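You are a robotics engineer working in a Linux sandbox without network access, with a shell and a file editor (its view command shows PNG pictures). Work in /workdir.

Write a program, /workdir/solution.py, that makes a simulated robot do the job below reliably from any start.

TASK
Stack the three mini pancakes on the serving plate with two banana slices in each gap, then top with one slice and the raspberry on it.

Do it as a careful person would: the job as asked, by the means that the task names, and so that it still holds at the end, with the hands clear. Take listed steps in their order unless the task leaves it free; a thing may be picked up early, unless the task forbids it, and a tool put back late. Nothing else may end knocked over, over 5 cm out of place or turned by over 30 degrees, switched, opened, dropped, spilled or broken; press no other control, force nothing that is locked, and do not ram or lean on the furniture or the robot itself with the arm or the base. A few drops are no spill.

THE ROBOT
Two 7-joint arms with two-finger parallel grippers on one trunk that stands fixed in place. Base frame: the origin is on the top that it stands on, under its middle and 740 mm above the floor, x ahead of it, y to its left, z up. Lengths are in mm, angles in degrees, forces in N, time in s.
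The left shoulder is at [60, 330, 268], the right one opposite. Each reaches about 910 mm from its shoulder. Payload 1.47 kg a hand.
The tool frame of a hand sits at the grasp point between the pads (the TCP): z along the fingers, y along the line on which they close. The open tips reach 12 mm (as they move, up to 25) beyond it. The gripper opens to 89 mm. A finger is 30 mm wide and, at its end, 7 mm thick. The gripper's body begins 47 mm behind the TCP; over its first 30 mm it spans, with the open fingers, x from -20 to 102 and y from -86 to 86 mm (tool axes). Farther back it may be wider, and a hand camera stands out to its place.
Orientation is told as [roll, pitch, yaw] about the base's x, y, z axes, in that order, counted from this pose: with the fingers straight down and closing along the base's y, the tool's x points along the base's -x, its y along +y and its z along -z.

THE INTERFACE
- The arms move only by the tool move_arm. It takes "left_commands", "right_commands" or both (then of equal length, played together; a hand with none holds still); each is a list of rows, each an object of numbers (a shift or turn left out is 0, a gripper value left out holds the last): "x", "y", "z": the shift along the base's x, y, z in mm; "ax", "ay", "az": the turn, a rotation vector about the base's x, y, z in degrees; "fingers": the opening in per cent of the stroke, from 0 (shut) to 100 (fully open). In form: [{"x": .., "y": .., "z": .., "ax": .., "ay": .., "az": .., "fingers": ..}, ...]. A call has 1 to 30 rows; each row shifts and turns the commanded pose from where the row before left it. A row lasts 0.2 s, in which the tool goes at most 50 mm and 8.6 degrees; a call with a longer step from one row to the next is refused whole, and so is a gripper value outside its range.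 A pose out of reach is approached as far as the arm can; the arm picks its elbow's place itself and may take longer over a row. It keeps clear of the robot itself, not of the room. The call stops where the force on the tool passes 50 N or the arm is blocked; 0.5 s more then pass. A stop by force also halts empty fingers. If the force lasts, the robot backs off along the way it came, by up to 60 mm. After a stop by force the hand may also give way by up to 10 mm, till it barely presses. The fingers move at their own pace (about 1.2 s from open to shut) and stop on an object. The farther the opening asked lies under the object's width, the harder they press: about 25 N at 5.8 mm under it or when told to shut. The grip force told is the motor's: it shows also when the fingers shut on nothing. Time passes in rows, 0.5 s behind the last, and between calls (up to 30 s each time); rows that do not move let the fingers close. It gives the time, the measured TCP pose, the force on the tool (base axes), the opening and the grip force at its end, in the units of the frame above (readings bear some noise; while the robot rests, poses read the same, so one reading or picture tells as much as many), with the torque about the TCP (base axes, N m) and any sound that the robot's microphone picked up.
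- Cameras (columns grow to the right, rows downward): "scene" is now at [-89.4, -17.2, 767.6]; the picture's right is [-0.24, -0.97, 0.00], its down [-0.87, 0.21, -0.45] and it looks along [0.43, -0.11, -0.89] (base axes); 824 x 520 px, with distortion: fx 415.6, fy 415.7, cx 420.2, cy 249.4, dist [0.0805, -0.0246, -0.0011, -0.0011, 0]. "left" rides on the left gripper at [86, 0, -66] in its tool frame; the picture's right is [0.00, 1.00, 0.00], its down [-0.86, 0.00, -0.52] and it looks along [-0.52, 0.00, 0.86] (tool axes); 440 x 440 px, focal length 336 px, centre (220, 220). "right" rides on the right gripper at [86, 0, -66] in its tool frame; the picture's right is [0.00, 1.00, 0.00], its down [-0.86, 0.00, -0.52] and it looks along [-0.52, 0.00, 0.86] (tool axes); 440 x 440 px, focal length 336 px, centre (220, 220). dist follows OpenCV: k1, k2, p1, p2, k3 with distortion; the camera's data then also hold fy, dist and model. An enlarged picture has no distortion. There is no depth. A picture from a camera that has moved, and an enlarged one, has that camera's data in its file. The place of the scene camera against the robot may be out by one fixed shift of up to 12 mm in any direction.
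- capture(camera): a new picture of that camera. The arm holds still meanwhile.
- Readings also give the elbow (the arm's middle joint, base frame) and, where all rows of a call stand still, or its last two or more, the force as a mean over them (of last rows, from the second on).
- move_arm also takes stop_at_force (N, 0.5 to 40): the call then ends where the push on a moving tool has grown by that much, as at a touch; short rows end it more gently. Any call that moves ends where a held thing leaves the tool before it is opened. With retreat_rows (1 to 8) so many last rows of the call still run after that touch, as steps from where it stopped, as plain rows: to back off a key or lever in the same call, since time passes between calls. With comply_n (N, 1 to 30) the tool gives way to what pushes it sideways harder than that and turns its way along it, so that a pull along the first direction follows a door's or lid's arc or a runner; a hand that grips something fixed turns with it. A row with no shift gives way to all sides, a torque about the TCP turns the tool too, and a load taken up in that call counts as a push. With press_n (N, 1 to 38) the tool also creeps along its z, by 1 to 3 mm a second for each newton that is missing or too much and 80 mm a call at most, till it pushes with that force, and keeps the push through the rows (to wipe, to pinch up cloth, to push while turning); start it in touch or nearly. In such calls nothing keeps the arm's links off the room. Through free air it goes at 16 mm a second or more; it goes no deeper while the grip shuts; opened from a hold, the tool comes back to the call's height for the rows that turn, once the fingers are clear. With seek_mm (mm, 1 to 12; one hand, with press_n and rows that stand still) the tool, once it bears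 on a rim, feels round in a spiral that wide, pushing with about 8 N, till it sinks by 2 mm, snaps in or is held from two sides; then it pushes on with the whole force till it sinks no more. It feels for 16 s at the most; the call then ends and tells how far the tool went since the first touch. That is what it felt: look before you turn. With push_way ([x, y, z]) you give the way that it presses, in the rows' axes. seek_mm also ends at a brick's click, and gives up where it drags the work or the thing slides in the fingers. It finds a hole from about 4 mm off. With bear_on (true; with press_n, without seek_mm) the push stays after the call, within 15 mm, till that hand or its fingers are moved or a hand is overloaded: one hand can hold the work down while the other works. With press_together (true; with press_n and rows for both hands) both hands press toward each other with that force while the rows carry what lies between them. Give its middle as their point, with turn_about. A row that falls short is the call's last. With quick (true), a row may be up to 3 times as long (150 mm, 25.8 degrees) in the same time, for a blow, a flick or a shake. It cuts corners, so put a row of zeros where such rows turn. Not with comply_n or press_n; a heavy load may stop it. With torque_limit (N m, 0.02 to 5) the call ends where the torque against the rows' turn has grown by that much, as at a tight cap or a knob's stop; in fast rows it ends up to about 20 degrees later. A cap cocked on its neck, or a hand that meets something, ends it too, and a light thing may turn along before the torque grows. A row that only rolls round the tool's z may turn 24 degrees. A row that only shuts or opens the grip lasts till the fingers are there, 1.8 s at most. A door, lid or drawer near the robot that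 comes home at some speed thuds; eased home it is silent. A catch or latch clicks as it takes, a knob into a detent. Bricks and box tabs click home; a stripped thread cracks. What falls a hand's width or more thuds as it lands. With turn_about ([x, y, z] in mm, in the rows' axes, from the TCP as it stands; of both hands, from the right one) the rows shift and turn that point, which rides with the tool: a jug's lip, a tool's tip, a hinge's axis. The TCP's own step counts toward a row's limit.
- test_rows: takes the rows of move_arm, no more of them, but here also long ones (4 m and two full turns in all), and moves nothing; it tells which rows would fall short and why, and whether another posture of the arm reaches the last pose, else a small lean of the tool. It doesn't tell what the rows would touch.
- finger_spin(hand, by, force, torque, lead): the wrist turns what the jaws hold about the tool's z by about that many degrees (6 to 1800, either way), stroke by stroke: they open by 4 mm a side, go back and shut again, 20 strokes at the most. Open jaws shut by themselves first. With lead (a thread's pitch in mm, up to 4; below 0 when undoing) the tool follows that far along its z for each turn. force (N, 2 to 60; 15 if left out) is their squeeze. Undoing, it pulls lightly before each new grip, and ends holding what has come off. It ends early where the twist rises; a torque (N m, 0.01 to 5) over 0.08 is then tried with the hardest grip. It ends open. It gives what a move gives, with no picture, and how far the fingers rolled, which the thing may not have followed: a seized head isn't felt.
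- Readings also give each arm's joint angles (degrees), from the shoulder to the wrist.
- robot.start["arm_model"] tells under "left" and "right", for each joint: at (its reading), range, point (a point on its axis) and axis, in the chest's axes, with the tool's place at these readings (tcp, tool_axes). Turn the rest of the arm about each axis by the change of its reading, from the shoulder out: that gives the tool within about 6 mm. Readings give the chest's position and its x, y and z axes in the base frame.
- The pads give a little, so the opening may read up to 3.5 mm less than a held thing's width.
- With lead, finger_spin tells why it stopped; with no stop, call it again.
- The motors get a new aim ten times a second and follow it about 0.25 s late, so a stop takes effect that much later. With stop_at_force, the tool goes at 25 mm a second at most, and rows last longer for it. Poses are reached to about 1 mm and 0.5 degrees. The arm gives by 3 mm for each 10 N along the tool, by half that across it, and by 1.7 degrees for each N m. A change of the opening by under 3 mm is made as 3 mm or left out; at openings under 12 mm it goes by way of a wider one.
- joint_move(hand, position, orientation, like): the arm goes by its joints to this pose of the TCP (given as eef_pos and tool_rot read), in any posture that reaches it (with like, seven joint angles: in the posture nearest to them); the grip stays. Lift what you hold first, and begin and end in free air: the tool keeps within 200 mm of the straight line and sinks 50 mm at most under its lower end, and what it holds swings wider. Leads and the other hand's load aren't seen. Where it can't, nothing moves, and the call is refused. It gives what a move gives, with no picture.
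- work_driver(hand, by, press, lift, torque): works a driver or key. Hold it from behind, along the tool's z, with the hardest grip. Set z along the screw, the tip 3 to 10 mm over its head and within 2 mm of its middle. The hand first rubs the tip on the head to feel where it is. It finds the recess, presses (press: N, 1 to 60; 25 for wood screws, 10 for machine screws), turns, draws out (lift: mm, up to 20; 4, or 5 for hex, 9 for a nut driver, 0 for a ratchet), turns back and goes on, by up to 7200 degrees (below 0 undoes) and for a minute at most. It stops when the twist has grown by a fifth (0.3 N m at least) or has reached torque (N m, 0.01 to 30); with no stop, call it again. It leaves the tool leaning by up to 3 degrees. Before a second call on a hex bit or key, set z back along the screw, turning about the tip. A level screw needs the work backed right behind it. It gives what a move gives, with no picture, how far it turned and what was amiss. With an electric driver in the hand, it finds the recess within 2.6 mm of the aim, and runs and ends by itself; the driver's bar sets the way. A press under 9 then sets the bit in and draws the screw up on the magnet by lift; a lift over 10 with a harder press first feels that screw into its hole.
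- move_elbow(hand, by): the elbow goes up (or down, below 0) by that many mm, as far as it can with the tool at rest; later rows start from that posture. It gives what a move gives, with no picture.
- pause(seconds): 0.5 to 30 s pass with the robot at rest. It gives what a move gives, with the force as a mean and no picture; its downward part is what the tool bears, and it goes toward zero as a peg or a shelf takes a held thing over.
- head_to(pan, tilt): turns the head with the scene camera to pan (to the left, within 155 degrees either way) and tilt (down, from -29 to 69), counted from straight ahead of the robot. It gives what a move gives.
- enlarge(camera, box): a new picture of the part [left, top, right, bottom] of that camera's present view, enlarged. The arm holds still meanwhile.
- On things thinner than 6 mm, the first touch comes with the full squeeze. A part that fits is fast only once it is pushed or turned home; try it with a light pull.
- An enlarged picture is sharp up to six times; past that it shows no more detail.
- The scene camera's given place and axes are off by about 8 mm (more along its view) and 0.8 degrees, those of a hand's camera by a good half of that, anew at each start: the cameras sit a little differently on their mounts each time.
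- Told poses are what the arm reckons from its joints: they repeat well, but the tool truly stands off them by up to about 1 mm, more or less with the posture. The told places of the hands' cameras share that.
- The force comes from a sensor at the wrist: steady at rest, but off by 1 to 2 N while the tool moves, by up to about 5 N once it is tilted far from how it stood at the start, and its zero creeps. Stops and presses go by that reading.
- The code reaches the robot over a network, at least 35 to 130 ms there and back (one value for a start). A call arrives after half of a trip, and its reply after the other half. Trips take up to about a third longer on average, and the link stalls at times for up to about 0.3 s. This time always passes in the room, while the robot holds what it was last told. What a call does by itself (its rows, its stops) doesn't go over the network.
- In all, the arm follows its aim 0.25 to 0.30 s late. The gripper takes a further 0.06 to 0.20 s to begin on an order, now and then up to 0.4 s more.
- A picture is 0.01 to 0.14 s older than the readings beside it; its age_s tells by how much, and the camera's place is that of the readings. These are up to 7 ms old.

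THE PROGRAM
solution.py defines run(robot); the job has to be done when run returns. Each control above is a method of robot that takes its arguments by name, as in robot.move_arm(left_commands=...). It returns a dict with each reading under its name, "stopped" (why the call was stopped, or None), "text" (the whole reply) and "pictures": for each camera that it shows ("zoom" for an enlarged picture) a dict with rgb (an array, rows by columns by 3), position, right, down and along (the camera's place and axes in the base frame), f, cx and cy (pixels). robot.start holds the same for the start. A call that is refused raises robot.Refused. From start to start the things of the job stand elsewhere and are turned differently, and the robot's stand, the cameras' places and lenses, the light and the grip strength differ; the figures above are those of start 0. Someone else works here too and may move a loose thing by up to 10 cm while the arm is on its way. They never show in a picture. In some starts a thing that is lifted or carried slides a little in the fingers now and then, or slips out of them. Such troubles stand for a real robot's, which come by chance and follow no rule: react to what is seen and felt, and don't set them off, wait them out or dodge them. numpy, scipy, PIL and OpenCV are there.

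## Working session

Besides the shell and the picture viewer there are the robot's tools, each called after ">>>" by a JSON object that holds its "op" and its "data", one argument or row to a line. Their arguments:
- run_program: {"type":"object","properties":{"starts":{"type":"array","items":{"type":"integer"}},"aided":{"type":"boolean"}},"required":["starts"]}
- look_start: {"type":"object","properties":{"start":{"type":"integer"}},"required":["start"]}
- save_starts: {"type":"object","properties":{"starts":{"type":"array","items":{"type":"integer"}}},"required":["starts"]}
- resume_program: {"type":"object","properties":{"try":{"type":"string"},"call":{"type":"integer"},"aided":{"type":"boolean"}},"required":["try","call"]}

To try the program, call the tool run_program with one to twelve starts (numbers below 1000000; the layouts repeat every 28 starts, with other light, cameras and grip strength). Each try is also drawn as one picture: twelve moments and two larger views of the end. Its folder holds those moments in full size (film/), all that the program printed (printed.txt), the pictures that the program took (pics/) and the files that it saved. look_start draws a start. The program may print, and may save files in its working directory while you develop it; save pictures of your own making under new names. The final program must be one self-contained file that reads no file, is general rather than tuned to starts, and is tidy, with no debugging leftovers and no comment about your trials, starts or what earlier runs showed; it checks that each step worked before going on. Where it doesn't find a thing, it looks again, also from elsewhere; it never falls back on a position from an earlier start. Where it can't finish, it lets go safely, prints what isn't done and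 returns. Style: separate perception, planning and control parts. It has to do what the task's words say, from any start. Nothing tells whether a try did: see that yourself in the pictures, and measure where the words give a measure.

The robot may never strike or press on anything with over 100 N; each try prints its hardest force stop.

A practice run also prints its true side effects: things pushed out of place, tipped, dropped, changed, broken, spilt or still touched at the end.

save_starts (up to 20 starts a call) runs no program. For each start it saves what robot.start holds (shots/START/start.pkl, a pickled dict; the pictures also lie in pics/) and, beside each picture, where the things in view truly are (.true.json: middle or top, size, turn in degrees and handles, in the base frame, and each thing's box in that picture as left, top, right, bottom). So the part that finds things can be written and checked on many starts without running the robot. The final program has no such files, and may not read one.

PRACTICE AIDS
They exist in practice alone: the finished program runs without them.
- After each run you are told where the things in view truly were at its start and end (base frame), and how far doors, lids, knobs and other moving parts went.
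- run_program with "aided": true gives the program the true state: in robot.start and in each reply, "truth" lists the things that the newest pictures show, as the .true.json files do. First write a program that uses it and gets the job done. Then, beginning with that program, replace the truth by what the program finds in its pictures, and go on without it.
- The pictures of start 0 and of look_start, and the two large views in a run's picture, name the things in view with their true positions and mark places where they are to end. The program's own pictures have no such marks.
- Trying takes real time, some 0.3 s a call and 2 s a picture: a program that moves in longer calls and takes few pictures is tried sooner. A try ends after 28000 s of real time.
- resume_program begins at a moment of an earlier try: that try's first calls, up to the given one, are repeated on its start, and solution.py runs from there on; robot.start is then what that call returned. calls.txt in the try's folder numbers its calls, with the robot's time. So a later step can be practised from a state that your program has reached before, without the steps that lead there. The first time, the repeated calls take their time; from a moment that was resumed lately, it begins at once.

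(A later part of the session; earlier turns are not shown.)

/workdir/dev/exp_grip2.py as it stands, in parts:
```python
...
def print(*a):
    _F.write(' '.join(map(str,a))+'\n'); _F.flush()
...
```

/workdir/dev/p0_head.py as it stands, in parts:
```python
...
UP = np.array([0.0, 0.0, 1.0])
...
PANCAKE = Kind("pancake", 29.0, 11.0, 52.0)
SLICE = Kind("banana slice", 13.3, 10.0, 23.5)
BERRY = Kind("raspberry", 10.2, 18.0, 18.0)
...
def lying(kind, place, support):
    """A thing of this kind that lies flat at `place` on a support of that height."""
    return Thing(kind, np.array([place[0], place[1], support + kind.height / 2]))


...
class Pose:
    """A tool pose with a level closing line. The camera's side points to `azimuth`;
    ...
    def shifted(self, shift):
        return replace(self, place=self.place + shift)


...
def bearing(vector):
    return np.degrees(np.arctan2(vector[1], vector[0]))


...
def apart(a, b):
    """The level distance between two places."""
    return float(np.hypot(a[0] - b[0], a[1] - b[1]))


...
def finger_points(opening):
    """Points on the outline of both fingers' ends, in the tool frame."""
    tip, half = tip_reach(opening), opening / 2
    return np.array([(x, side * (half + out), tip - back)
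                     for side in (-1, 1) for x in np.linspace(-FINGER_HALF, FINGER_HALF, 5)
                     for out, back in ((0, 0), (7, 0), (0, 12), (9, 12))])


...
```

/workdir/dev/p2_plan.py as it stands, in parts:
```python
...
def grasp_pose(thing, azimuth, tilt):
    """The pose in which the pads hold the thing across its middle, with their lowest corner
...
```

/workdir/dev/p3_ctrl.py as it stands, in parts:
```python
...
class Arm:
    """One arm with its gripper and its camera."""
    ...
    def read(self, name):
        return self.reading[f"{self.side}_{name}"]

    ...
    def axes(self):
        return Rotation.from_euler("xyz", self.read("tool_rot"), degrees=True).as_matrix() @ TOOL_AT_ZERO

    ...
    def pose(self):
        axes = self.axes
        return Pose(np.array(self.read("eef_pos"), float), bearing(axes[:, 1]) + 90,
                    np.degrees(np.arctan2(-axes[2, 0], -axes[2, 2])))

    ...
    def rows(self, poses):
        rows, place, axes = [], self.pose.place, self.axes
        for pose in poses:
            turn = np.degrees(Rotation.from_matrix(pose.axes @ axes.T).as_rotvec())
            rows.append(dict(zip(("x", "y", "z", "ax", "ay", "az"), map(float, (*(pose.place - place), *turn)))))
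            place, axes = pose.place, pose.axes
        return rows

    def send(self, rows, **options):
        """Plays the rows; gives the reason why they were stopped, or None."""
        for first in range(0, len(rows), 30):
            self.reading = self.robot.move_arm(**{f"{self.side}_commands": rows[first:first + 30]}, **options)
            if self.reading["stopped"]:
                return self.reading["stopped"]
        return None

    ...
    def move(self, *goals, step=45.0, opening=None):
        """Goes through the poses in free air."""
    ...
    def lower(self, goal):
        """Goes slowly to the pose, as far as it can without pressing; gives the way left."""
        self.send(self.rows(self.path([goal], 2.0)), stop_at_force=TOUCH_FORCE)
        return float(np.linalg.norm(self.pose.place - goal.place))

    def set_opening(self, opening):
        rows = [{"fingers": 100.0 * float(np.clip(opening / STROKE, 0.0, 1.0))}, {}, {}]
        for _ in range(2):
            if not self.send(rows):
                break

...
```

>>> {"op": "run_program", "data": {
  "starts": [0,11,4,14,6,17,19,22,24,25],
  "aided": true
}}

```text
start 0: the program ran to its end; ended at 184 s after 118 calls; force stops 0; side effects: banana slice broken; banana slice broken; banana slice broken; banana slice broken; stack berry broken; picture: runs/015_start0/film.png
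truly, at the start (base frame, mm): mini pancake middle [231.0, 299.0, 17.0], turned -166.0 degrees; mini pancake middle [185.0, -48.0, 20.0], turned -20.0 degrees; mini pancake middle [340.0, 224.0, 20.0], turned -108.0 degrees; banana slice middle [185.0, -489.0, 19.0], turned 24.0 degrees; banana slice middle [324.0, -374.0, 19.0], turned 0.0 degrees; banana slice middle [361.0, -539.0, 19.0], turned 9.0 degrees; banana slice middle [195.0, -396.0, 19.0], turned -13.0 degrees; banana slice middle [219.0, -536.0, 19.0], turned -164.0 degrees; raspberry middle [269.0, -468.0, 23.0], turned 123.0 degrees; serving plate middle [247.0, -198.0, 21.0], turned -90.0 degrees; recipe card middle [525.0, -78.0, 133.0], turned -91.0 degrees; plating board middle [271.0, -138.0, 7.0], turned -90.0 degrees
truly, at the end (base frame, mm): mini pancake middle [231.0, 300.0, 16.0], turned -166.0 degrees; mini pancake middle [185.0, -49.0, 20.0], turned -16.0 degrees; mini pancake middle [340.0, 225.0, 20.0], turned -107.0 degrees; banana slice middle [186.0, -489.0, 19.0], turned 20.0 degrees; banana slice middle [324.0, -374.0, 19.0], turned -2.0 degrees; banana slice middle [362.0, -539.0, 19.0], turned 9.0 degrees; banana slice middle [195.0, -396.0, 19.0], turned -13.0 degrees; banana slice middle [219.0, -536.0, 19.0], turned -163.0 degrees; raspberry middle [269.0, -469.0, 23.0], turned 122.0 degrees; serving plate middle [247.0, -198.0, 21.0], turned -90.0 degrees

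start 11: the program ran to its end; ended at 271 s after 188 calls; force stops 0; side effects: stack berry broken; picture: runs/015_start11/film.png
truly, at the start (base frame, mm): mini pancake middle [219.0, 50.0, 20.0], turned -64.0 degrees; mini pancake middle [318.0, 274.0, 20.0], turned 147.0 degrees; mini pancake middle [226.0, 141.0, 20.0], turned 156.0 degrees; banana slice middle [198.0, -371.0, 19.0], turned 58.0 degrees; banana slice middle [366.0, -356.0, 19.0], turned 37.0 degrees; banana slice middle [209.0, -493.0, 19.0], turned -169.0 degrees; banana slice middle [281.0, -500.0, 19.0], turned 96.0 degrees; raspberry middle [319.0, -391.0, 23.0], turned 90.0 degrees; serving plate middle [317.0, -173.0, 21.0], turned -97.0 degrees; recipe card middle [526.0, -86.0, 133.0], turned -90.0 degrees; plating board middle [266.0, -80.0, 7.0], turned -90.0 degrees
truly, at the end (base frame, mm): mini pancake middle [220.0, 48.0, 20.0], turned -67.0 degrees; mini pancake middle [321.0, 274.0, 20.0], turned 148.0 degrees; mini pancake middle [227.0, 141.0, 20.0], turned 156.0 degrees; banana slice middle [367.0, -355.0, 19.0], turned 32.0 degrees; banana slice middle [209.0, -494.0, 19.0], turned -167.0 degrees; banana slice middle [281.0, -501.0, 19.0], turned 99.0 degrees; banana slice middle [192.0, -422.0, 19.0], turned 131.0 degrees; raspberry middle [319.0, -390.0, 23.0], turned 95.0 degrees; serving plate middle [317.0, -173.0, 21.0], turned -97.0 degrees

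start 4: the program ran to its end; ended at 313 s after 217 calls; force stops 0; side effects: stack berry broken; picture: runs/015_start4/film.png
truly, at the start (base frame, mm): mini pancake middle [184.0, 82.0, 20.0], turned 87.0 degrees; mini pancake middle [331.0, 187.0, 20.0], turned 173.0 degrees; mini pancake middle [221.0, 242.0, 20.0], turned -79.0 degrees; banana slice middle [218.0, -573.0, 19.0], turned -102.0 degrees; banana slice middle [360.0, -589.0, 19.0], turned 8.0 degrees; banana slice middle [309.0, -505.0, 19.0], turned -84.0 degrees; raspberry middle [232.0, -490.0, 23.0], turned -45.0 degrees; serving plate middle [261.0, -148.0, 21.0], turned 48.0 degrees; recipe card middle [524.0, -247.0, 133.0], turned -89.0 degrees; plating board middle [266.0, -170.0, 7.0], turned -89.0 degrees
truly, at the end (base frame, mm): mini pancake middle [185.0, 81.0, 20.0], turned 83.0 degrees; mini pancake middle [331.0, 187.0, 20.0], turned 173.0 degrees; mini pancake middle [221.0, 242.0, 20.0], turned -79.0 degrees; banana slice middle [218.0, -573.0, 19.0], turned -99.0 degrees; banana slice middle [346.0, -445.0, 19.0], turned 178.0 degrees; banana slice middle [359.0, -590.0, 19.0], turned 8.0 degrees; banana slice middle [230.0, -448.0, 19.0], turned -90.0 degrees; banana slice middle [308.0, -506.0, 19.0], turned -82.0 degrees; raspberry middle [232.0, -490.0, 23.0], turned -51.0 degrees; serving plate middle [261.0, -148.0, 21.0], turned 48.0 degrees; recipe card middle [524.0, -247.0, 133.0], turned -89.0 degrees

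start 14: the program ran to its end; ended at 239 s after 158 calls; force stops 0; side effects: none; picture: runs/015_start14/film.png
truly, at the start (base frame, mm): mini pancake middle [207.0, 16.0, 20.0], turned -169.0 degrees; mini pancake middle [223.0, 182.0, 20.0], turned 3.0 degrees; mini pancake middle [259.0, 307.0, 20.0], turned 128.0 degrees; banana slice middle [193.0, -274.0, 19.0], turned -156.0 degrees; banana slice middle [354.0, -298.0, 19.0], turned 90.0 degrees; banana slice middle [363.0, -399.0, 19.0], turned 73.0 degrees; banana slice middle [231.0, -330.0, 19.0], turned -13.0 degrees; raspberry middle [290.0, -283.0, 23.0], turned -41.0 degrees; serving plate middle [246.0, -122.0, 21.0], turned -91.0 degrees; recipe card middle [516.0, -11.0, 133.0], turned -89.0 degrees; plating board middle [271.0, -62.0, 7.0], turned -91.0 degrees
truly, at the end (base frame, mm): mini pancake middle [208.0, 15.0, 20.0], turned -166.0 degrees; mini pancake middle [225.0, 181.0, 20.0], turned 3.0 degrees; mini pancake middle [259.0, 307.0, 20.0], turned 128.0 degrees; banana slice middle [193.0, -274.0, 19.0], turned -156.0 degrees; banana slice middle [355.0, -297.0, 19.0], turned 86.0 degrees; banana slice middle [183.0, -413.0, 19.0], turned -32.0 degrees; banana slice middle [362.0, -398.0, 19.0], turned 70.0 degrees; banana slice middle [231.0, -330.0, 19.0], turned -13.0 degrees; raspberry middle [290.0, -283.0, 23.0], turned -40.0 degrees; serving plate middle [246.0, -122.0, 21.0], turned -91.0 degrees

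start 6: the program ran to its end; ended at 262 s after 188 calls; force stops 0; side effects: none; picture: runs/015_start6/film.png
truly, at the start (base frame, mm): mini pancake middle [189.0, 193.0, 20.0], turned -7.0 degrees; mini pancake middle [300.0, 184.0, 20.0], turned 75.0 degrees; mini pancake middle [272.0, 297.0, 20.0], turned -82.0 degrees; banana slice middle [216.0, 28.0, 19.0], turned 128.0 degrees; banana slice middle [327.0, -282.0, 19.0], turned 56.0 degrees; banana slice middle [209.0, -305.0, 19.0], turned 95.0 degrees; banana slice middle [377.0, -336.0, 19.0], turned -93.0 degrees; serving plate middle [245.0, -110.0, 21.0], turned -90.0 degrees; recipe card middle [508.0, -30.0, 133.0], turned -91.0 degrees; plating board middle [270.0, -50.0, 7.0], turned -90.0 degrees
truly, at the end (base frame, mm): mini pancake middle [190.0, 193.0, 20.0], turned -9.0 degrees; mini pancake middle [302.0, 185.0, 20.0], turned 70.0 degrees; mini pancake middle [272.0, 297.0, 20.0], turned -82.0 degrees; banana slice middle [216.0, 28.0, 19.0], turned 130.0 degrees; banana slice middle [327.0, -283.0, 19.0], turned 53.0 degrees; banana slice middle [192.0, -413.0, 19.0], turned 168.0 degrees; banana slice middle [209.0, -305.0, 19.0], turned 95.0 degrees; banana slice middle [377.0, -337.0, 19.0], turned -93.0 degrees; raspberry middle [288.0, -459.0, 23.0], turned -91.0 degrees; serving plate middle [245.0, -110.0, 21.0], turned -90.0 degrees

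start 17: the program ran to its end; ended at 191 s after 128 calls; force stops 0; side effects: banana slice broken; banana slice broken; banana slice broken; banana slice broken; stack berry broken; picture: runs/015_start17/film.png
truly, at the start (base frame, mm): mini pancake middle [216.0, -3.0, 20.0], turned -38.0 degrees; mini pancake middle [189.0, 134.0, 20.0], turned 55.0 degrees; banana slice middle [235.0, -485.0, 19.0], turned -61.0 degrees; banana slice middle [304.0, -451.0, 19.0], turned -128.0 degrees; banana slice middle [195.0, -339.0, 19.0], turned 125.0 degrees; banana slice middle [321.0, -325.0, 19.0], turned 44.0 degrees; raspberry middle [373.0, -401.0, 23.0], turned 100.0 degrees; serving plate middle [249.0, -184.0, 21.0], turned 5.0 degrees; recipe card middle [528.0, -38.0, 133.0], turned -90.0 degrees; plating board middle [269.0, -91.0, 7.0], turned -88.0 degrees
truly, at the end (base frame, mm): mini pancake middle [215.0, -2.0, 20.0], turned -36.0 degrees; mini pancake middle [190.0, 133.0, 20.0], turned 55.0 degrees; mini pancake middle [231.0, 333.0, 20.0], turned -163.0 degrees; banana slice middle [346.0, -500.0, 19.0], turned -174.0 degrees; banana slice middle [235.0, -485.0, 19.0], turned -62.0 degrees; banana slice middle [304.0, -450.0, 19.0], turned -135.0 degrees; banana slice middle [195.0, -339.0, 19.0], turned 125.0 degrees; banana slice middle [322.0, -324.0, 19.0], turned 43.0 degrees; raspberry middle [373.0, -402.0, 23.0], turned 96.0 degrees; serving plate middle [249.0, -184.0, 21.0], turned 5.0 degrees

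start 19: the program ran to its end; ended at 314 s after 218 calls; force stops 0; side effects: none; picture: runs/015_start19/film.png
truly, at the start (base frame, mm): mini pancake middle [184.0, 183.0, 20.0], turned 125.0 degrees; mini pancake middle [340.0, 224.0, 20.0], turned -9.0 degrees; mini pancake middle [202.0, 273.0, 20.0], turned 107.0 degrees; banana slice middle [206.0, -49.0, 19.0], turned 97.0 degrees; banana slice middle [334.0, -340.0, 19.0], turned -7.0 degrees; banana slice middle [191.0, -449.0, 19.0], turned -61.0 degrees; banana slice middle [350.0, -499.0, 19.0], turned 152.0 degrees; banana slice middle [324.0, -394.0, 19.0], turned -160.0 degrees; raspberry middle [257.0, -531.0, 23.0], turned -109.0 degrees; serving plate middle [235.0, -198.0, 21.0], turned 106.0 degrees; recipe card middle [525.0, -189.0, 133.0], turned -92.0 degrees; plating board middle [274.0, -110.0, 7.0], turned -89.0 degrees
truly, at the end (base frame, mm): mini pancake middle [185.0, 184.0, 20.0], turned 122.0 degrees; mini pancake middle [341.0, 225.0, 20.0], turned -10.0 degrees; mini pancake middle [202.0, 273.0, 20.0], turned 107.0 degrees; banana slice middle [206.0, -48.0, 19.0], turned 98.0 degrees; banana slice middle [335.0, -340.0, 19.0], turned -2.0 degrees; banana slice middle [191.0, -449.0, 19.0], turned -61.0 degrees; banana slice middle [351.0, -500.0, 19.0], turned 150.0 degrees; banana slice middle [324.0, -393.0, 19.0], turned -158.0 degrees; raspberry middle [258.0, -530.0, 23.0], turned -114.0 degrees; serving plate middle [235.0, -198.0, 21.0], turned 106.0 degrees

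start 22: the program ran to its end; ended at 272 s after 188 calls; force stops 0; side effects: none; picture: runs/015_start22/film.png
truly, at the start (base frame, mm): mini pancake middle [194.0, -11.0, 20.0], turned 3.0 degrees; mini pancake middle [302.0, 180.0, 20.0], turned 167.0 degrees; mini pancake middle [181.0, 176.0, 20.0], turned 79.0 degrees; banana slice middle [359.0, -485.0, 19.0], turned 141.0 degrees; banana slice middle [196.0, -436.0, 19.0], turned -171.0 degrees; banana slice middle [211.0, -315.0, 19.0], turned 117.0 degrees; banana slice middle [346.0, -435.0, 19.0], turned 40.0 degrees; raspberry middle [349.0, -387.0, 23.0], turned -115.0 degrees; serving plate middle [313.0, -157.0, 21.0], turned -172.0 degrees; recipe card middle [528.0, -92.0, 133.0], turned -91.0 degrees; plating board middle [267.0, -100.0, 7.0], turned -89.0 degrees
truly, at the end (base frame, mm): mini pancake middle [194.0, -14.0, 20.0], turned 4.0 degrees; mini pancake middle [303.0, 179.0, 20.0], turned 164.0 degrees; mini pancake middle [181.0, 176.0, 20.0], turned 79.0 degrees; banana slice middle [215.0, -499.0, 19.0], turned -11.0 degrees; banana slice middle [358.0, -486.0, 19.0], turned 144.0 degrees; banana slice middle [196.0, -436.0, 19.0], turned -171.0 degrees; banana slice middle [211.0, -315.0, 19.0], turned 117.0 degrees; banana slice middle [346.0, -435.0, 19.0], turned 41.0 degrees; raspberry middle [349.0, -386.0, 23.0], turned -119.0 degrees; serving plate middle [313.0, -157.0, 21.0], turned -172.0 degrees

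start 24: the program ran to its end; ended at 290 s after 208 calls; force stops 0; side effects: none; picture: runs/015_start24/film.png
truly, at the start (base frame, mm): mini pancake middle [201.0, 15.0, 20.0], turned 104.0 degrees; mini pancake middle [343.0, 268.0, 20.0], turned -39.0 degrees; mini pancake middle [231.0, 290.0, 20.0], turned -28.0 degrees; banana slice middle [317.0, -344.0, 19.0], turned -64.0 degrees; banana slice middle [215.0, -472.0, 19.0], turned 119.0 degrees; banana slice middle [379.0, -436.0, 19.0], turned 101.0 degrees; banana slice middle [324.0, -472.0, 19.0], turned 81.0 degrees; banana slice middle [261.0, -329.0, 19.0], turned 90.0 degrees; raspberry middle [188.0, -209.0, 23.0], turned -114.0 degrees; serving plate middle [321.0, -130.0, 21.0], turned 93.0 degrees; recipe card middle [526.0, -86.0, 133.0], turned -90.0 degrees; plating board middle [279.0, -102.0, 7.0], turned -91.0 degrees
truly, at the end (base frame, mm): mini pancake middle [203.0, 14.0, 20.0], turned 103.0 degrees; mini pancake middle [344.0, 268.0, 20.0], turned -41.0 degrees; mini pancake middle [231.0, 290.0, 20.0], turned -28.0 degrees; banana slice middle [317.0, -343.0, 19.0], turned -66.0 degrees; banana slice middle [215.0, -472.0, 19.0], turned 119.0 degrees; banana slice middle [380.0, -436.0, 19.0], turned 98.0 degrees; banana slice middle [324.0, -471.0, 19.0], turned 80.0 degrees; banana slice middle [261.0, -328.0, 19.0], turned 90.0 degrees; raspberry middle [188.0, -209.0, 23.0], turned -114.0 degrees; serving plate middle [321.0, -130.0, 21.0], turned 93.0 degrees

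start 25: the program ran to its end; ended at 220 s after 146 calls; force stops 0; side effects: banana slice broken; banana slice broken; stack berry broken; picture: runs/015_start25/film.png
truly, at the start (base frame, mm): mini pancake middle [186.0, -15.0, 20.0], turned 46.0 degrees; mini pancake middle [220.0, 219.0, 20.0], turned 24.0 degrees; mini pancake middle [280.0, 324.0, 20.0], turned 154.0 degrees; banana slice middle [214.0, -335.0, 19.0], turned -72.0 degrees; banana slice middle [359.0, -380.0, 19.0], turned -124.0 degrees; banana slice middle [370.0, -431.0, 19.0], turned -144.0 degrees; banana slice middle [275.0, -388.0, 19.0], turned -57.0 degrees; banana slice middle [264.0, -516.0, 19.0], turned -78.0 degrees; raspberry middle [201.0, -528.0, 23.0], turned 20.0 degrees; serving plate middle [278.0, -161.0, 21.0], turned -172.0 degrees; recipe card middle [528.0, -103.0, 133.0], turned -88.0 degrees; plating board middle [275.0, -98.0, 7.0], turned -89.0 degrees
truly, at the end (base frame, mm): mini pancake middle [187.0, -16.0, 20.0], turned 46.0 degrees; mini pancake middle [220.0, 218.0, 20.0], turned 22.0 degrees; mini pancake middle [280.0, 324.0, 20.0], turned 154.0 degrees; banana slice middle [214.0, -335.0, 19.0], turned -72.0 degrees; banana slice middle [358.0, -380.0, 19.0], turned -121.0 degrees; banana slice middle [291.0, -432.0, 19.0], turned -140.0 degrees; banana slice middle [275.0, -388.0, 19.0], turned -60.0 degrees; banana slice middle [264.0, -516.0, 19.0], turned -79.0 degrees; raspberry middle [202.0, -527.0, 23.0], turned 18.0 degrees; serving plate middle [278.0, -161.0, 21.0], turned -172.0 degrees
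```

```bash
cd /workdir && cat > dev/an4.py <<'EOF'
import json,glob,sys,numpy as np
from collections import defaultdict
for d in sorted(glob.glob(f'runs/{sys.argv[1]}_*'),key=lambda s:int(s.split('start')[1].split('_')[0])):
    R=[json.loads(l) for l in open(d+'/log.jsonl')]
    print(d,len(R),'events',sum(r['ev'] for r in R))
    g=defaultdict(list)
    for r in R: g[r['k'],r['i'],r['w']].append(r)
    for k,v in sorted(g.items()):
        f=lambda x:f"{x[0]}/{x[1]}"
        print('  ',k[0],k[2],len(v),f(v[0]['a']),f(v[0]['c']),'..',f(v[-1]['c']),'dt',max(r['dt'] for r in v),('EV '+' '.join(f(v[-1][x]) for x in 'abc')+' '+str(v[-1]['s'])) if v[-1]['ev'] else '')
EOF
python3 dev/an4.py 015
```

```text
runs/015_start0 15 events 6
   ban 20.0 3 21.6/5.3 21.6/5.4 .. 20.5/0.4 dt 2.0 EV 18.9/18.8 20.5/1.3 20.5/0.4 False
   ban 20.0 2 21.6/5.5 21.6/6.3 .. 20.8/1.7 dt 2.4 EV 20.8/14.6 21.3/3.6 20.8/1.7 False
   ban 19.3 2 21.3/6.5 21.3/6.6 .. 20.5/2.2 dt 2.4 EV 28.4/0.3 20.5/1.8 20.5/2.2 False
   ban 20.0 1 20.0/13.3 20.5/1.1 .. 20.5/1.1 dt 1.4 EV 20.0/13.3 20.5/1.8 20.5/1.1 False
   pan 47.0 5 48.9/6.3 48.9/6.1 .. 48.3/5.7 dt 2.4 
   pan 47.0 1 52.9/9.4 48.3/5.9 .. 48.3/5.9 dt 2.5 EV 52.9/9.4 47.5/0.2 48.3/5.9 False
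   ras 15.5 1 13.5/22.9 15.1/0.1 .. 15.1/0.1 dt 2.0 EV 13.5/22.9 15.1/0.1 15.1/0.1 False
runs/015_start4 33 events 2
   ban 20.0 5 21.3/5.8 21.7/5.7 .. 22.0/3.9 dt 1.9 
   ban 18.6 5 20.7/7.8 20.7/7.9 .. 21.3/6.7 dt 2.0 
   ban 19.3 2 21.7/7.6 21.7/7.9 .. 21.7/6.0 dt 1.9 EV 21.3/10.6 21.7/6.5 21.7/6.0 False
   ban 19.3 5 22.0/6.8 22.0/7.2 .. 21.7/7.4 dt 2.1 
   ban 19.3 5 21.7/8.3 21.7/8.1 .. 21.7/6.8 dt 1.9 
   pan 44.0 5 46.4/9.8 46.4/9.5 .. 46.4/7.9 dt 2.2 
   pan 47.0 1 48.8/6.6 49.6/5.4 .. 49.6/5.4 dt 2.0 EV 48.8/6.6 47.7/1.9 49.6/5.4 False
   ras 15.5 5 16.3/4.9 16.3/4.3 .. 16.3/2.2 dt 1.8 
runs/015_start6 30 events 0
   ban 18.6 5 21.3/7.9 21.3/6.9 .. 21.6/6.3 dt 1.9 
   ban 19.3 5 21.6/6.4 21.6/6.2 .. 21.9/5.5 dt 1.4 
   ban 18.6 5 21.3/6.4 21.3/6.8 .. 21.3/6.4 dt 1.9 
   pan 47.0 5 49.2/6.3 49.2/5.4 .. 48.9/5.0 dt 1.4 
   pan 44.0 5 46.8/8.0 46.8/8.7 .. 46.5/7.6 dt 2.0 
   ras 14.5 5 17.1/6.1 17.1/6.0 .. 17.1/5.0 dt 1.9 
runs/015_start11 30 events 1
   ban 18.6 5 21.1/8.8 21.1/8.5 .. 20.9/8.4 dt 2.0 
   ban 18.6 5 21.6/9.2 21.6/9.0 .. 21.1/8.6 dt 1.9 
   ban 19.3 5 21.6/8.0 21.6/8.2 .. 21.6/8.3 dt 1.9 
   pan 47.0 5 49.2/6.4 49.2/6.7 .. 48.7/6.6 dt 1.9 
   pan 47.0 5 49.2/6.9 49.2/6.8 .. 48.7/6.9 dt 2.0 
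   ras 13.5 5 14.9/6.1 14.9/5.2 .. 13.9/0.1 dt 1.8 EV 14.4/5.3 13.7/0.0 13.9/0.1 False
runs/015_start14 25 events 0
   ban 18.6 5 22.1/7.8 22.1/7.9 .. 21.6/7.4 dt 1.5 
   ban 19.3 5 22.3/6.4 22.3/6.9 .. 22.1/6.9 dt 2.2 
   pan 47.0 5 49.2/5.6 49.2/5.4 .. 48.8/4.8 dt 2.0 
   pan 44.0 5 47.6/8.8 47.6/8.2 .. 47.6/8.5 dt 2.2 
   ras 15.5 5 17.2/4.8 17.2/4.8 .. 17.2/4.3 dt 1.8 
runs/015_start17 17 events 6
   ban 18.6 3 20.4/7.7 20.4/7.3 .. 18.8/0.9 dt 1.9 EV 18.8/14.4 19.6/6.2 18.8/0.9 False
   ban 19.3 3 21.3/6.4 21.3/6.3 .. 19.6/1.6 dt 2.3 EV 18.8/19.9 19.9/3.1 19.6/1.6 False
   ban 18.6 5 20.4/6.0 20.4/5.7 .. 19.9/3.0 dt 2.3 
   ban 18.6 2 19.9/3.2 20.4/4.5 .. 19.3/0.9 dt 1.7 EV 18.8/11.7 19.6/7.1 19.3/0.9 False
   pan 44.0 2 47.6/8.5 46.8/9.8 .. 46.5/10.3 dt 2.0 EV 46.5/10.4 46.5/10.1 46.5/10.3 False
   pan 44.0 1 46.5/10.1 46.5/10.2 .. 46.5/10.2 dt 2.2 EV 46.5/10.1 46.5/10.0 46.5/10.2 False
   ras 14.5 1 24.1/0.0 14.8/0.0 .. 14.8/0.0 dt 2.3 EV 24.1/0.0 14.8/0.0 14.8/0.0 True
runs/015_start19 35 events 0
   ban 19.3 5 21.2/5.2 21.2/4.7 .. 21.2/5.2 dt 1.5 
   ban 20.0 5 22.0/5.0 22.0/4.2 .. 22.0/3.5 dt 1.5 
   ban 18.6 5 21.2/6.3 21.2/5.8 .. 21.2/5.6 dt 1.5 
   ban 19.3 5 21.2/5.4 21.2/5.4 .. 21.2/5.3 dt 1.5 
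   pan 47.0 5 49.2/5.1 49.5/5.4 .. 49.2/5.5 dt 1.5 
   pan 44.0 5 46.8/6.9 46.8/7.3 .. 47.2/6.9 dt 2.1 
   ras 14.5 5 17.5/5.9 17.2/6.2 .. 17.2/5.2 dt 1.5 
runs/015_start22 30 events 0
   ban 19.3 5 21.8/5.0 21.8/5.0 .. 21.8/5.1 dt 1.9 
   ban 18.6 5 22.1/6.5 22.1/6.8 .. 21.8/8.0 dt 1.7 
   ban 18.6 5 22.1/7.3 22.1/7.1 .. 21.8/7.4 dt 1.4 
   pan 47.0 5 49.6/5.3 49.6/5.7 .. 49.6/5.1 dt 2.0 
   pan 47.0 5 49.6/4.7 49.6/5.4 .. 49.3/5.0 dt 2.4 
   ras 14.5 5 17.3/6.8 17.3/5.9 .. 16.6/4.9 dt 1.9 
runs/015_start24 33 events 1
   ban 20.0 5 22.4/4.6 22.4/4.7 .. 22.1/4.6 dt 1.4 
   ban 19.3 5 21.6/6.6 21.6/6.8 .. 22.1/5.7 dt 1.9 
   ban 20.0 5 22.1/5.6 22.1/6.0 .. 22.4/3.4 dt 1.8 
   ban 18.6 5 20.8/6.0 20.8/6.3 .. 20.8/6.1 dt 2.0 
   ban 18.6 5 21.1/5.8 21.1/6.4 .. 21.1/5.4 dt 1.9 
   pan 47.0 5 49.3/6.0 49.3/4.9 .. 49.3/5.7 dt 1.4 
   pan 44.0 3 48.0/8.8 47.7/9.1 .. 47.2/9.8 dt 2.1 EV 47.2/10.3 47.2/10.5 47.2/9.8 False
runs/015_start25 20 events 4
   ban 19.3 5 21.3/7.3 21.3/6.8 .. 20.7/5.0 dt 2.0 
   ban 18.6 5 20.7/6.5 20.7/6.2 .. 20.7/6.3 dt 2.0 
   ban 20.0 1 17.7/18.0 20.4/1.0 .. 20.4/1.0 dt 1.4 EV 17.7/18.0 20.4/1.0 20.4/1.0 False
   ban 20.0 1 24.9/0.0 20.4/0.7 .. 20.4/0.7 dt 2.2 EV 24.9/0.0 20.4/0.8 20.4/0.7 False
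   pan 44.0 1 47.7/11.4 47.1/11.4 .. 47.1/11.4 dt 2.1 EV 47.7/11.4 47.7/12.2 47.1/11.4 False
   pan 47.0 5 49.2/6.4 49.2/7.1 .. 49.2/6.3 dt 2.2 
   ras 13.5 2 15.3/5.4 15.3/5.6 .. 13.5/0.0 dt 2.0 EV 14.7/6.0 11.7/24.5 13.5/0.0 False
```

```bash
cd /workdir && python3 - <<'EOF'
import json,glob
from collections import defaultdict
for d in ['runs/015_start4','runs/015_start17','runs/015_start24','runs/015_start11','runs/015_start0']:
    R=[json.loads(l) for l in open(d+'/log.jsonl')]
    g=defaultdict(list)
    for r in R: g[r['k'],r['i'],r['w']].append(r)
    print(d)
    for k,v in g.items():
        if k[0]!='pan': print('  ',k[0],k[2],' | '.join(f"{r['dt']} {r['a'][0]}/{r['a'][1]}>{r['c'][0]}/{r['c'][1]}" for r in v))
for d in ['runs/013_start1','runs/013_start4','runs/013_start20']:
    R=[json.loads(l) for l in open(d+'/log.jsonl')]
    g=defaultdict(list)
    for r in R: g[r['i'],r['turn']].append(r)
    print(d)
    for k,v in g.items():
        print('  ',k,' | '.join(f"{r['w0']:.0f}>{r['w']:.0f} {r['dt']} {r['c'][0]}/{r['c'][1]}{'*' if r['ev'] else ''}" for r in v))
EOF
```

```text
runs/015_start4
   ban 20.0 1.7 21.3/5.8>21.7/5.7 | 1.9 21.7/5.2>21.7/5.2 | 1.8 21.7/4.7>21.7/5.2 | 1.9 21.7/6.3>21.7/5.3 | 1.4 22.0/4.6>22.0/3.9
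   ban 18.6 1.9 20.7/7.8>20.7/7.9 | 1.8 21.3/7.1>21.3/7.0 | 2.0 21.3/6.2>21.3/7.1 | 2.0 21.3/7.2>21.3/7.3 | 1.9 21.3/6.9>21.3/6.7
   ban 19.3 1.9 21.7/7.6>21.7/7.9 | 1.9 21.3/10.6>21.7/6.0
   ban 19.3 1.4 22.0/6.8>22.0/7.2 | 2.1 22.0/6.6>22.0/7.4 | 1.8 22.0/6.5>22.0/6.9 | 1.9 22.0/7.6>22.0/7.2 | 1.9 21.7/7.2>21.7/7.4
   ban 19.3 1.9 21.7/8.3>21.7/8.1 | 1.4 22.0/6.6>22.0/6.5 | 1.9 21.7/6.9>21.7/6.7 | 1.9 21.7/6.3>21.7/7.0 | 1.9 21.7/6.9>21.7/6.8
   ras 15.5 1.8 16.3/4.9>16.3/4.3 | 1.1 16.7/3.5>16.7/3.8 | 1.2 16.7/2.8>16.7/3.0 | 1.2 16.3/2.8>16.3/2.8 | 1.4 16.3/2.4>16.3/2.2
runs/015_start17
   ban 18.6 1.7 20.4/7.7>20.4/7.3 | 1.9 20.4/5.7>20.4/5.9 | 1.6 18.8/14.4>18.8/0.9
   ban 19.3 2.3 21.3/6.4>21.3/6.3 | 2.1 21.3/4.8>21.3/4.8 | 1.4 18.8/19.9>19.6/1.6
   ban 18.6 1.9 20.4/6.0>20.4/5.7 | 2.3 19.9/4.0>19.9/4.3 | 1.7 19.6/4.9>19.6/5.2 | 1.4 19.6/3.7>19.6/3.4 | 1.4 19.9/2.9>19.9/3.0
   ban 18.6 1.7 19.9/3.2>20.4/4.5 | 1.4 18.8/11.7>19.3/0.9
   ras 14.5 2.3 24.1/0.0>14.8/0.0
runs/015_start24
   ban 20.0 1.4 22.4/4.6>22.4/4.7 | 1.2 22.1/5.4>22.1/5.2 | 1.2 22.1/4.7>22.1/4.9 | 1.2 22.4/3.8>22.4/4.5 | 1.2 22.1/4.1>22.1/4.6
   ban 19.3 1.9 21.6/6.6>21.6/6.8 | 1.4 22.1/6.1>22.1/5.9 | 1.4 22.1/6.2>22.1/5.9 | 1.2 22.1/5.8>22.1/5.7 | 1.4 22.1/5.9>22.1/5.7
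   ban 20.0 1.8 22.1/5.6>22.1/6.0 | 1.4 22.4/4.6>22.4/4.3 | 1.2 22.1/4.7>22.1/4.3 | 1.1 22.1/4.9>22.1/4.7 | 1.4 22.4/3.8>22.4/3.4
   ban 18.6 2.0 20.8/6.0>20.8/6.3 | 1.4 20.8/5.6>20.8/4.9 | 1.2 20.8/5.7>20.8/6.0 | 1.4 20.8/5.7>20.8/5.7 | 1.2 20.8/5.5>20.8/6.1
   ban 18.6 1.3 21.1/5.8>21.1/6.4 | 1.4 21.1/5.3>21.1/6.2 | 1.9 20.8/5.9>20.8/5.8 | 1.2 20.8/6.0>20.8/6.0 | 1.2 20.8/5.1>21.1/5.4
runs/015_start11
   ban 18.6 1.9 21.1/8.8>21.1/8.5 | 1.8 21.1/9.1>21.1/8.9 | 1.8 21.1/9.5>21.1/8.8 | 1.9 21.1/8.8>21.1/8.3 | 2.0 20.9/7.8>20.9/8.4
   ban 18.6 1.9 21.6/9.2>21.6/9.0 | 1.9 21.1/8.8>21.1/9.2 | 1.9 21.6/8.4>21.1/8.9 | 1.9 21.6/8.8>21.6/9.5 | 1.7 21.1/8.8>21.1/8.6
   ban 19.3 1.9 21.6/8.0>21.6/8.2 | 1.9 22.1/7.3>22.1/7.4 | 1.9 21.6/8.6>21.6/9.2 | 1.9 22.1/7.0>22.1/7.6 | 1.9 21.6/8.1>21.6/8.3
   ras 13.5 1.8 14.9/6.1>14.9/5.2 | 1.2 14.9/3.7>14.9/2.9 | 1.7 14.9/5.5>14.9/5.7 | 1.1 14.9/3.8>14.9/3.1 | 1.6 14.4/5.3>13.9/0.1
runs/015_start0
   ban 20.0 2.0 21.6/5.3>21.6/5.4 | 2.0 21.3/4.6>21.3/4.1 | 1.4 18.9/18.8>20.5/0.4
   ban 20.0 2.4 21.6/5.5>21.6/6.3 | 1.4 20.8/14.6>20.8/1.7
   ban 19.3 2.4 21.3/6.5>21.3/6.6 | 2.1 28.4/0.3>20.5/2.2
   ban 20.0 1.4 20.0/13.3>20.5/1.1
   ras 15.5 2.0 13.5/22.9>15.1/0.1
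runs/013_start1
   (0, -45) 35>24 1.9 25.0/0.9*
   (0, 45) 41>23 1.2 24.0/2.1 | 38>23 1.2 24.3/2.7 | 41>23 1.2 24.3/2.2 | 41>22 1.3 23.7/3.1 | 32>22 1.2 23.7/3.3 | 32>24 1.7 25.0/1.3
   (1, -45) 30>24 1.1 25.0/2.0 | 30>24 1.0 24.3/2.3 | 30>20 1.7 22.4/5.4 | 32>22 1.3 23.7/3.2 | 41>21 1.8 22.7/4.9 | 32>24 1.8 25.0/1.4
   (1, 45) 41>20 1.8 22.4/5.0 | 38>24 1.3 25.0/1.6 | 32>23 1.2 24.0/2.6 | 30>22 1.0 23.0/2.9 | 35>21 1.2 22.7/3.5 | 41>24 1.2 24.3/0.7
   (2, -45) 32>21 1.8 23.0/4.3 | 35>21 1.2 23.0/4.3 | 41>23 1.3 24.0/2.4 | 32>21 1.2 23.0/4.5 | 30>23 1.0 24.0/2.5 | 32>24 1.0 25.0/1.9
   (2, 45) 35>23 1.3 24.0/2.5 | 30>20 1.2 22.4/5.7 | 38>24 1.1 24.3/1.2 | 32>20 1.8 22.1/4.7 | 35>23 1.0 23.7/1.6 | 38>22 1.2 22.7/2.6
   (3, -45) 32>24 1.2 25.0/1.2 | 35>24 1.8 25.0/1.3 | 38>22 1.8 22.7/0.6 | 38>23 1.3 23.0/0.9 | 32>21 1.0 22.1/1.6 | 32>22 1.1 22.7/1.3
   (3, 45) 30>22 1.0 23.7/3.6 | 38>22 1.3 23.7/3.1 | 35>22 1.2 23.7/3.4 | 38>21 1.5 23.0/4.3 | 38>24 1.2 25.0/2.0 | 38>22 1.3 23.7/3.5
   (4, -45) 41>23 1.2 24.0/1.3 | 38>24 1.3 24.3/0.9 | 30>22 2.2 22.1/10.7*
   (4, 45) 30>23 1.1 24.3/2.8 | 32>22 1.0 24.0/2.9 | 38>23 1.8 24.3/2.3 | 41>20 1.6 22.7/5.2 | 35>21 1.8 23.0/4.6 | 30>20 1.3 22.4/5.4
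runs/013_start4
   (0, -45) 38>21 1.2 22.0/4.7 | 30>22 0.9 22.8/3.0 | 38>23 1.2 23.6/2.1 | 32>24 1.7 24.3/0.0*
   (0, 45) 32>23 1.1 23.9/3.1 | 30>21 1.2 22.8/5.3 | 32>20 1.7 22.0/5.4*
   (1, -45) 35>23 1.2 23.6/3.0 | 41>23 1.2 23.2/2.9 | 41>23 1.2 23.9/2.2 | 38>20 1.9 22.0/6.1 | 41>22 1.8 22.0/0.6*
   (1, 45) 41>24 1.2 24.9/1.4 | 32>22 1.2 23.2/3.8 | 38>22 1.2 23.6/2.8 | 30>24 1.7 24.9/1.4 | 35>21 1.7 22.4/5.0 | 35>21 1.2 22.8/4.0
   (2, -45) 35>24 1.0 23.9/2.0 | 35>23 1.2 23.9/2.5 | 38>20 1.2 22.4/6.0 | 32>24 1.0 24.9/1.3 | 41>24 1.4 24.3/2.2 | 38>24 1.2 24.3/0.4*
   (2, 45) 32>21 1.2 22.4/3.3 | 38>23 1.2 23.2/2.3 | 38>20 1.4 22.0/5.0 | 35>23 1.1 23.6/1.8 | 41>20 1.8 21.7/5.0*
   (3, -45) 35>21 1.7 22.4/5.5 | 35>20 1.7 22.0/6.4 | 35>24 1.4 24.3/2.3 | 41>24 2.0 23.9/2.4*
   (4, -45) 30>23 1.0 23.9/2.1 | 32>24 1.0 24.3/1.1 | 32>20 1.7 22.0/6.2 | 38>20 2.0 22.0/5.9 | 35>20 1.4 22.0/5.1 | 32>22 1.4 22.4/3.3
   (4, 45) 38>24 1.4 23.9/2.9 | 38>21 1.2 22.8/4.4 | 38>20 1.7 22.0/6.3 | 41>22 1.8 23.2/4.1 | 32>24 1.0 24.3/1.5 | 41>21 2.0 22.4/4.7
runs/013_start20
   (0, -45) 35>24 1.2 24.5/0.8 | 38>20 1.2 22.0/3.4 | 38>23 1.2 23.8/1.2 | 32>23 1.6 23.8/1.5 | 30>22 1.1 22.7/2.6 | 32>21 1.2 22.0/3.1
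   (0, 45) 30>24 1.0 24.8/1.3 | 38>24 1.9 24.8/0.7 | 35>24 1.4 24.5/1.9 | 30>24 1.0 25.2/1.7*
   (1, -45) 32>21 1.2 22.7/4.5 | 38>21 1.2 22.7/3.9 | 32>24 1.0 24.5/1.7 | 41>22 1.2 23.8/2.5 | 38>24 1.2 24.8/1.0*
   (1, 45) 32>21 1.2 22.7/3.6 | 38>21 1.2 22.7/3.1 | 30>24 1.7 24.5/1.0 | 38>21 1.4 22.7/3.1 | 32>23 1.2 23.8/1.9 | 41>24 1.9 24.8/0.6*
   (2, -45) 35>21 1.2 22.3/3.4 | 35>23 1.2 24.1/1.7 | 41>20 1.2 22.0/4.3 | 41>21 1.4 22.0/3.0 | 38>23 1.2 23.8/1.1 | 30>22 1.0 22.7/2.4
   (2, 45) 30>22 1.0 23.0/3.0 | 41>20 1.4 22.3/4.0 | 30>23 1.0 24.1/2.4 | 32>21 1.2 22.7/3.9 | 41>23 2.0 24.1/2.2 | 38>24 1.2 24.8/1.8
   (3, -45) 41>22 1.2 23.0/3.2 | 32>20 1.2 22.3/4.1 | 35>22 1.2 23.0/2.5 | 41>22 1.4 23.8/2.2 | 41>20 1.2 22.3/3.8 | 30>23 1.0 24.1/1.8
   (3, 45) 30>24 1.0 24.5/1.3 | 41>23 1.3 23.0/1.3 | 35>20 1.2 22.0/3.4 | 41>23 1.2 23.0/1.1 | 35>24 1.9 24.5/0.8 | 30>24 1.4 24.8/1.1
   (4, -45) 35>22 1.2 23.0/3.0 | 38>24 1.2 24.8/1.9 | 32>24 1.7 24.5/0.2*
   (4, 45) 38>21 1.2 22.3/4.6 | 41>22 1.4 23.0/2.6 | 30>21 1.2 22.7/3.5 | 41>23 1.9 24.1/2.0 | 35>23 1.2 23.8/1.9 | 41>20 1.2 21.6/4.0
```

```bash
cd /workdir && cat > dev/exp_grip4.py <<'EOF'
import json,os
class Mount: pass
KN={'mini pancake':PANCAKE,'banana slice':SLICE,'raspberry':BERRY}
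ASK={PANCAKE:[53,50],SLICE:[24.2,23.5,22.8],BERRY:[19,18.3]}
def run(robot):
    F_=open('log.jsonl','w')
    rng=np.random.default_rng(int.from_bytes(os.urandom(4),'little'))
    R=Arm(robot,'right'); L=Arm(robot,'left')
    L.move(L.pose.shifted([-120,0,40]),L.rest)
    F=lambda w:{'fingers':w/0.89}
    for arm,y,names,n in ((R,-400,('banana slice','raspberry'),6),(L,200,('mini pancake',),1)):
      arm.move(Pose(np.array([330.,y,320]),0,-15))
      tr=robot.capture(camera=arm.side)['truth']
      S=[t for t in tr if t['name'] in names and t['tilt']==0 and 480>apart(t['centre'],arm.base)>180 and t['centre'][2]>15]
      rd=lambda s=None:f"{arm.read('opening')}/{arm.read('finger_force')}{'S' if s else ''}"
      for i,t in enumerate(S[:n]):
        K=KN[t['name']]; wide=2*K.radius+12; w=float(rng.choice(ASK[K]))
        for turn in (0,-45,45):
          near=lambda r:min(r['truth'],key=lambda u:apart(u['centre'],t['centre'])+1000*(u['name']!=t['name']))
          th=lying(K,t['centre'],14)
          p=grasp_pose(th,bearing(th.centre[:2]-arm.base)+turn,0)
          try:
              arm.move(arm.pose.shifted(UP*30),p.shifted(UP*60),p.shifted(UP*25),opening=wide)
          except Setback: continue
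          r=robot.capture(camera=arm.side); tt=near(r); th=lying(K,tt['centre'],14); p=grasp_pose(th,p.azimuth,0)
          if tt['tilt'] or tt['centre'][2]<15: continue
          pts=finger_points(wide+2)@p.axes.T+p.place
          if min([np.linalg.norm(pts[:,:2]-u['centre'][:2],axis=1).min()-u['size'][0]/2 for u in r['truth'] if u is not tt and u['size'][0]<200]+[99])<2: continue
          arm.move(p.shifted(UP*20))
          for _ in range(3):
              if arm.lower(p)<2: break
          else: continue
          for rep in range(3):
            style=str(rng.choice(['one','two','lift']))
            q=p.shifted(p.axes[:,1]*rng.uniform(-1,1))
            arm.send([F(wide)]); arm.move(q)
            if style=='two': arm.send([F(w+3.6)])
            t0=arm.reading['time_s']; seq=[]
            if style=='lift':
                s=arm.send([F(w),{'z':2},{'z':3}]); dt=arm.reading['time_s']-t0-0.4; seq.append(rd(s))
                if s: arm.send(arm.rows([q.shifted(UP*5)]))
            else:
                s=arm.send([F(w)]); dt=arm.reading['time_s']-t0; seq.append(rd(s))
                arm.reading=robot.pause(seconds=0.7); seq.append(rd())
                s=arm.send([{'z':2},{'z':3}]); seq.append(rd(s))
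            for k in range(3):
                s=arm.send([{'x':2*(-1)**j} for j in range(12)]); seq.append(rd(s))
            tt=near(robot.capture(camera=arm.side))
            up=round(tt['centre'][2]-th.centre[2]-(arm.pose.place[2]-q.place[2]))
            F_.write(json.dumps(dict(k=K.name[:3],i=i,rep=rep,w=w,style=style,dt=round(dt,1),seq=seq,up=up))+'\n'); F_.flush()
            arm.send(arm.rows([q.shifted(UP*max(0.5,-up))]))
            if tt['tilt']>10 or apart(tt['centre'],th.centre)>3: break
          arm.set_opening(wide)
          break
      arm.move(arm.pose.shifted(UP*30),arm.rest)
EOF
cat dev/p0_head.py dev/p2_plan.py dev/p3_ctrl.py dev/exp_grip4.py > solution.py
cat > dev/an5.py <<'EOF'
import json,glob,sys,numpy as np
for d in sorted(glob.glob(f'runs/{sys.argv[1]}_*'),key=lambda s:int(s.split('start')[1].split('_')[0])):
    R=[json.loads(l) for l in open(d+'/log.jsonl')]
    print(d,len(R))
    for r in R:
        f=[float(x.rstrip('S').split('/')[1]) for x in r['seq']]; o=[float(x.split('/')[0]) for x in r['seq']]
        odd=any('S' in x for x in r['seq']) or max(f)>6.5 or max(o)-min(o)>1.2 or r['up']<-1
        print('  ',r['k'],r['i'],r['w'],r['style'],r['dt'],(' '.join(r['seq'])+f" up {r['up']} **") if odd else f"{np.mean(o):.1f}/{np.mean(f):.1f}",end='\n' if odd else ';')
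    print()
EOF
```

```text
(no output)
```

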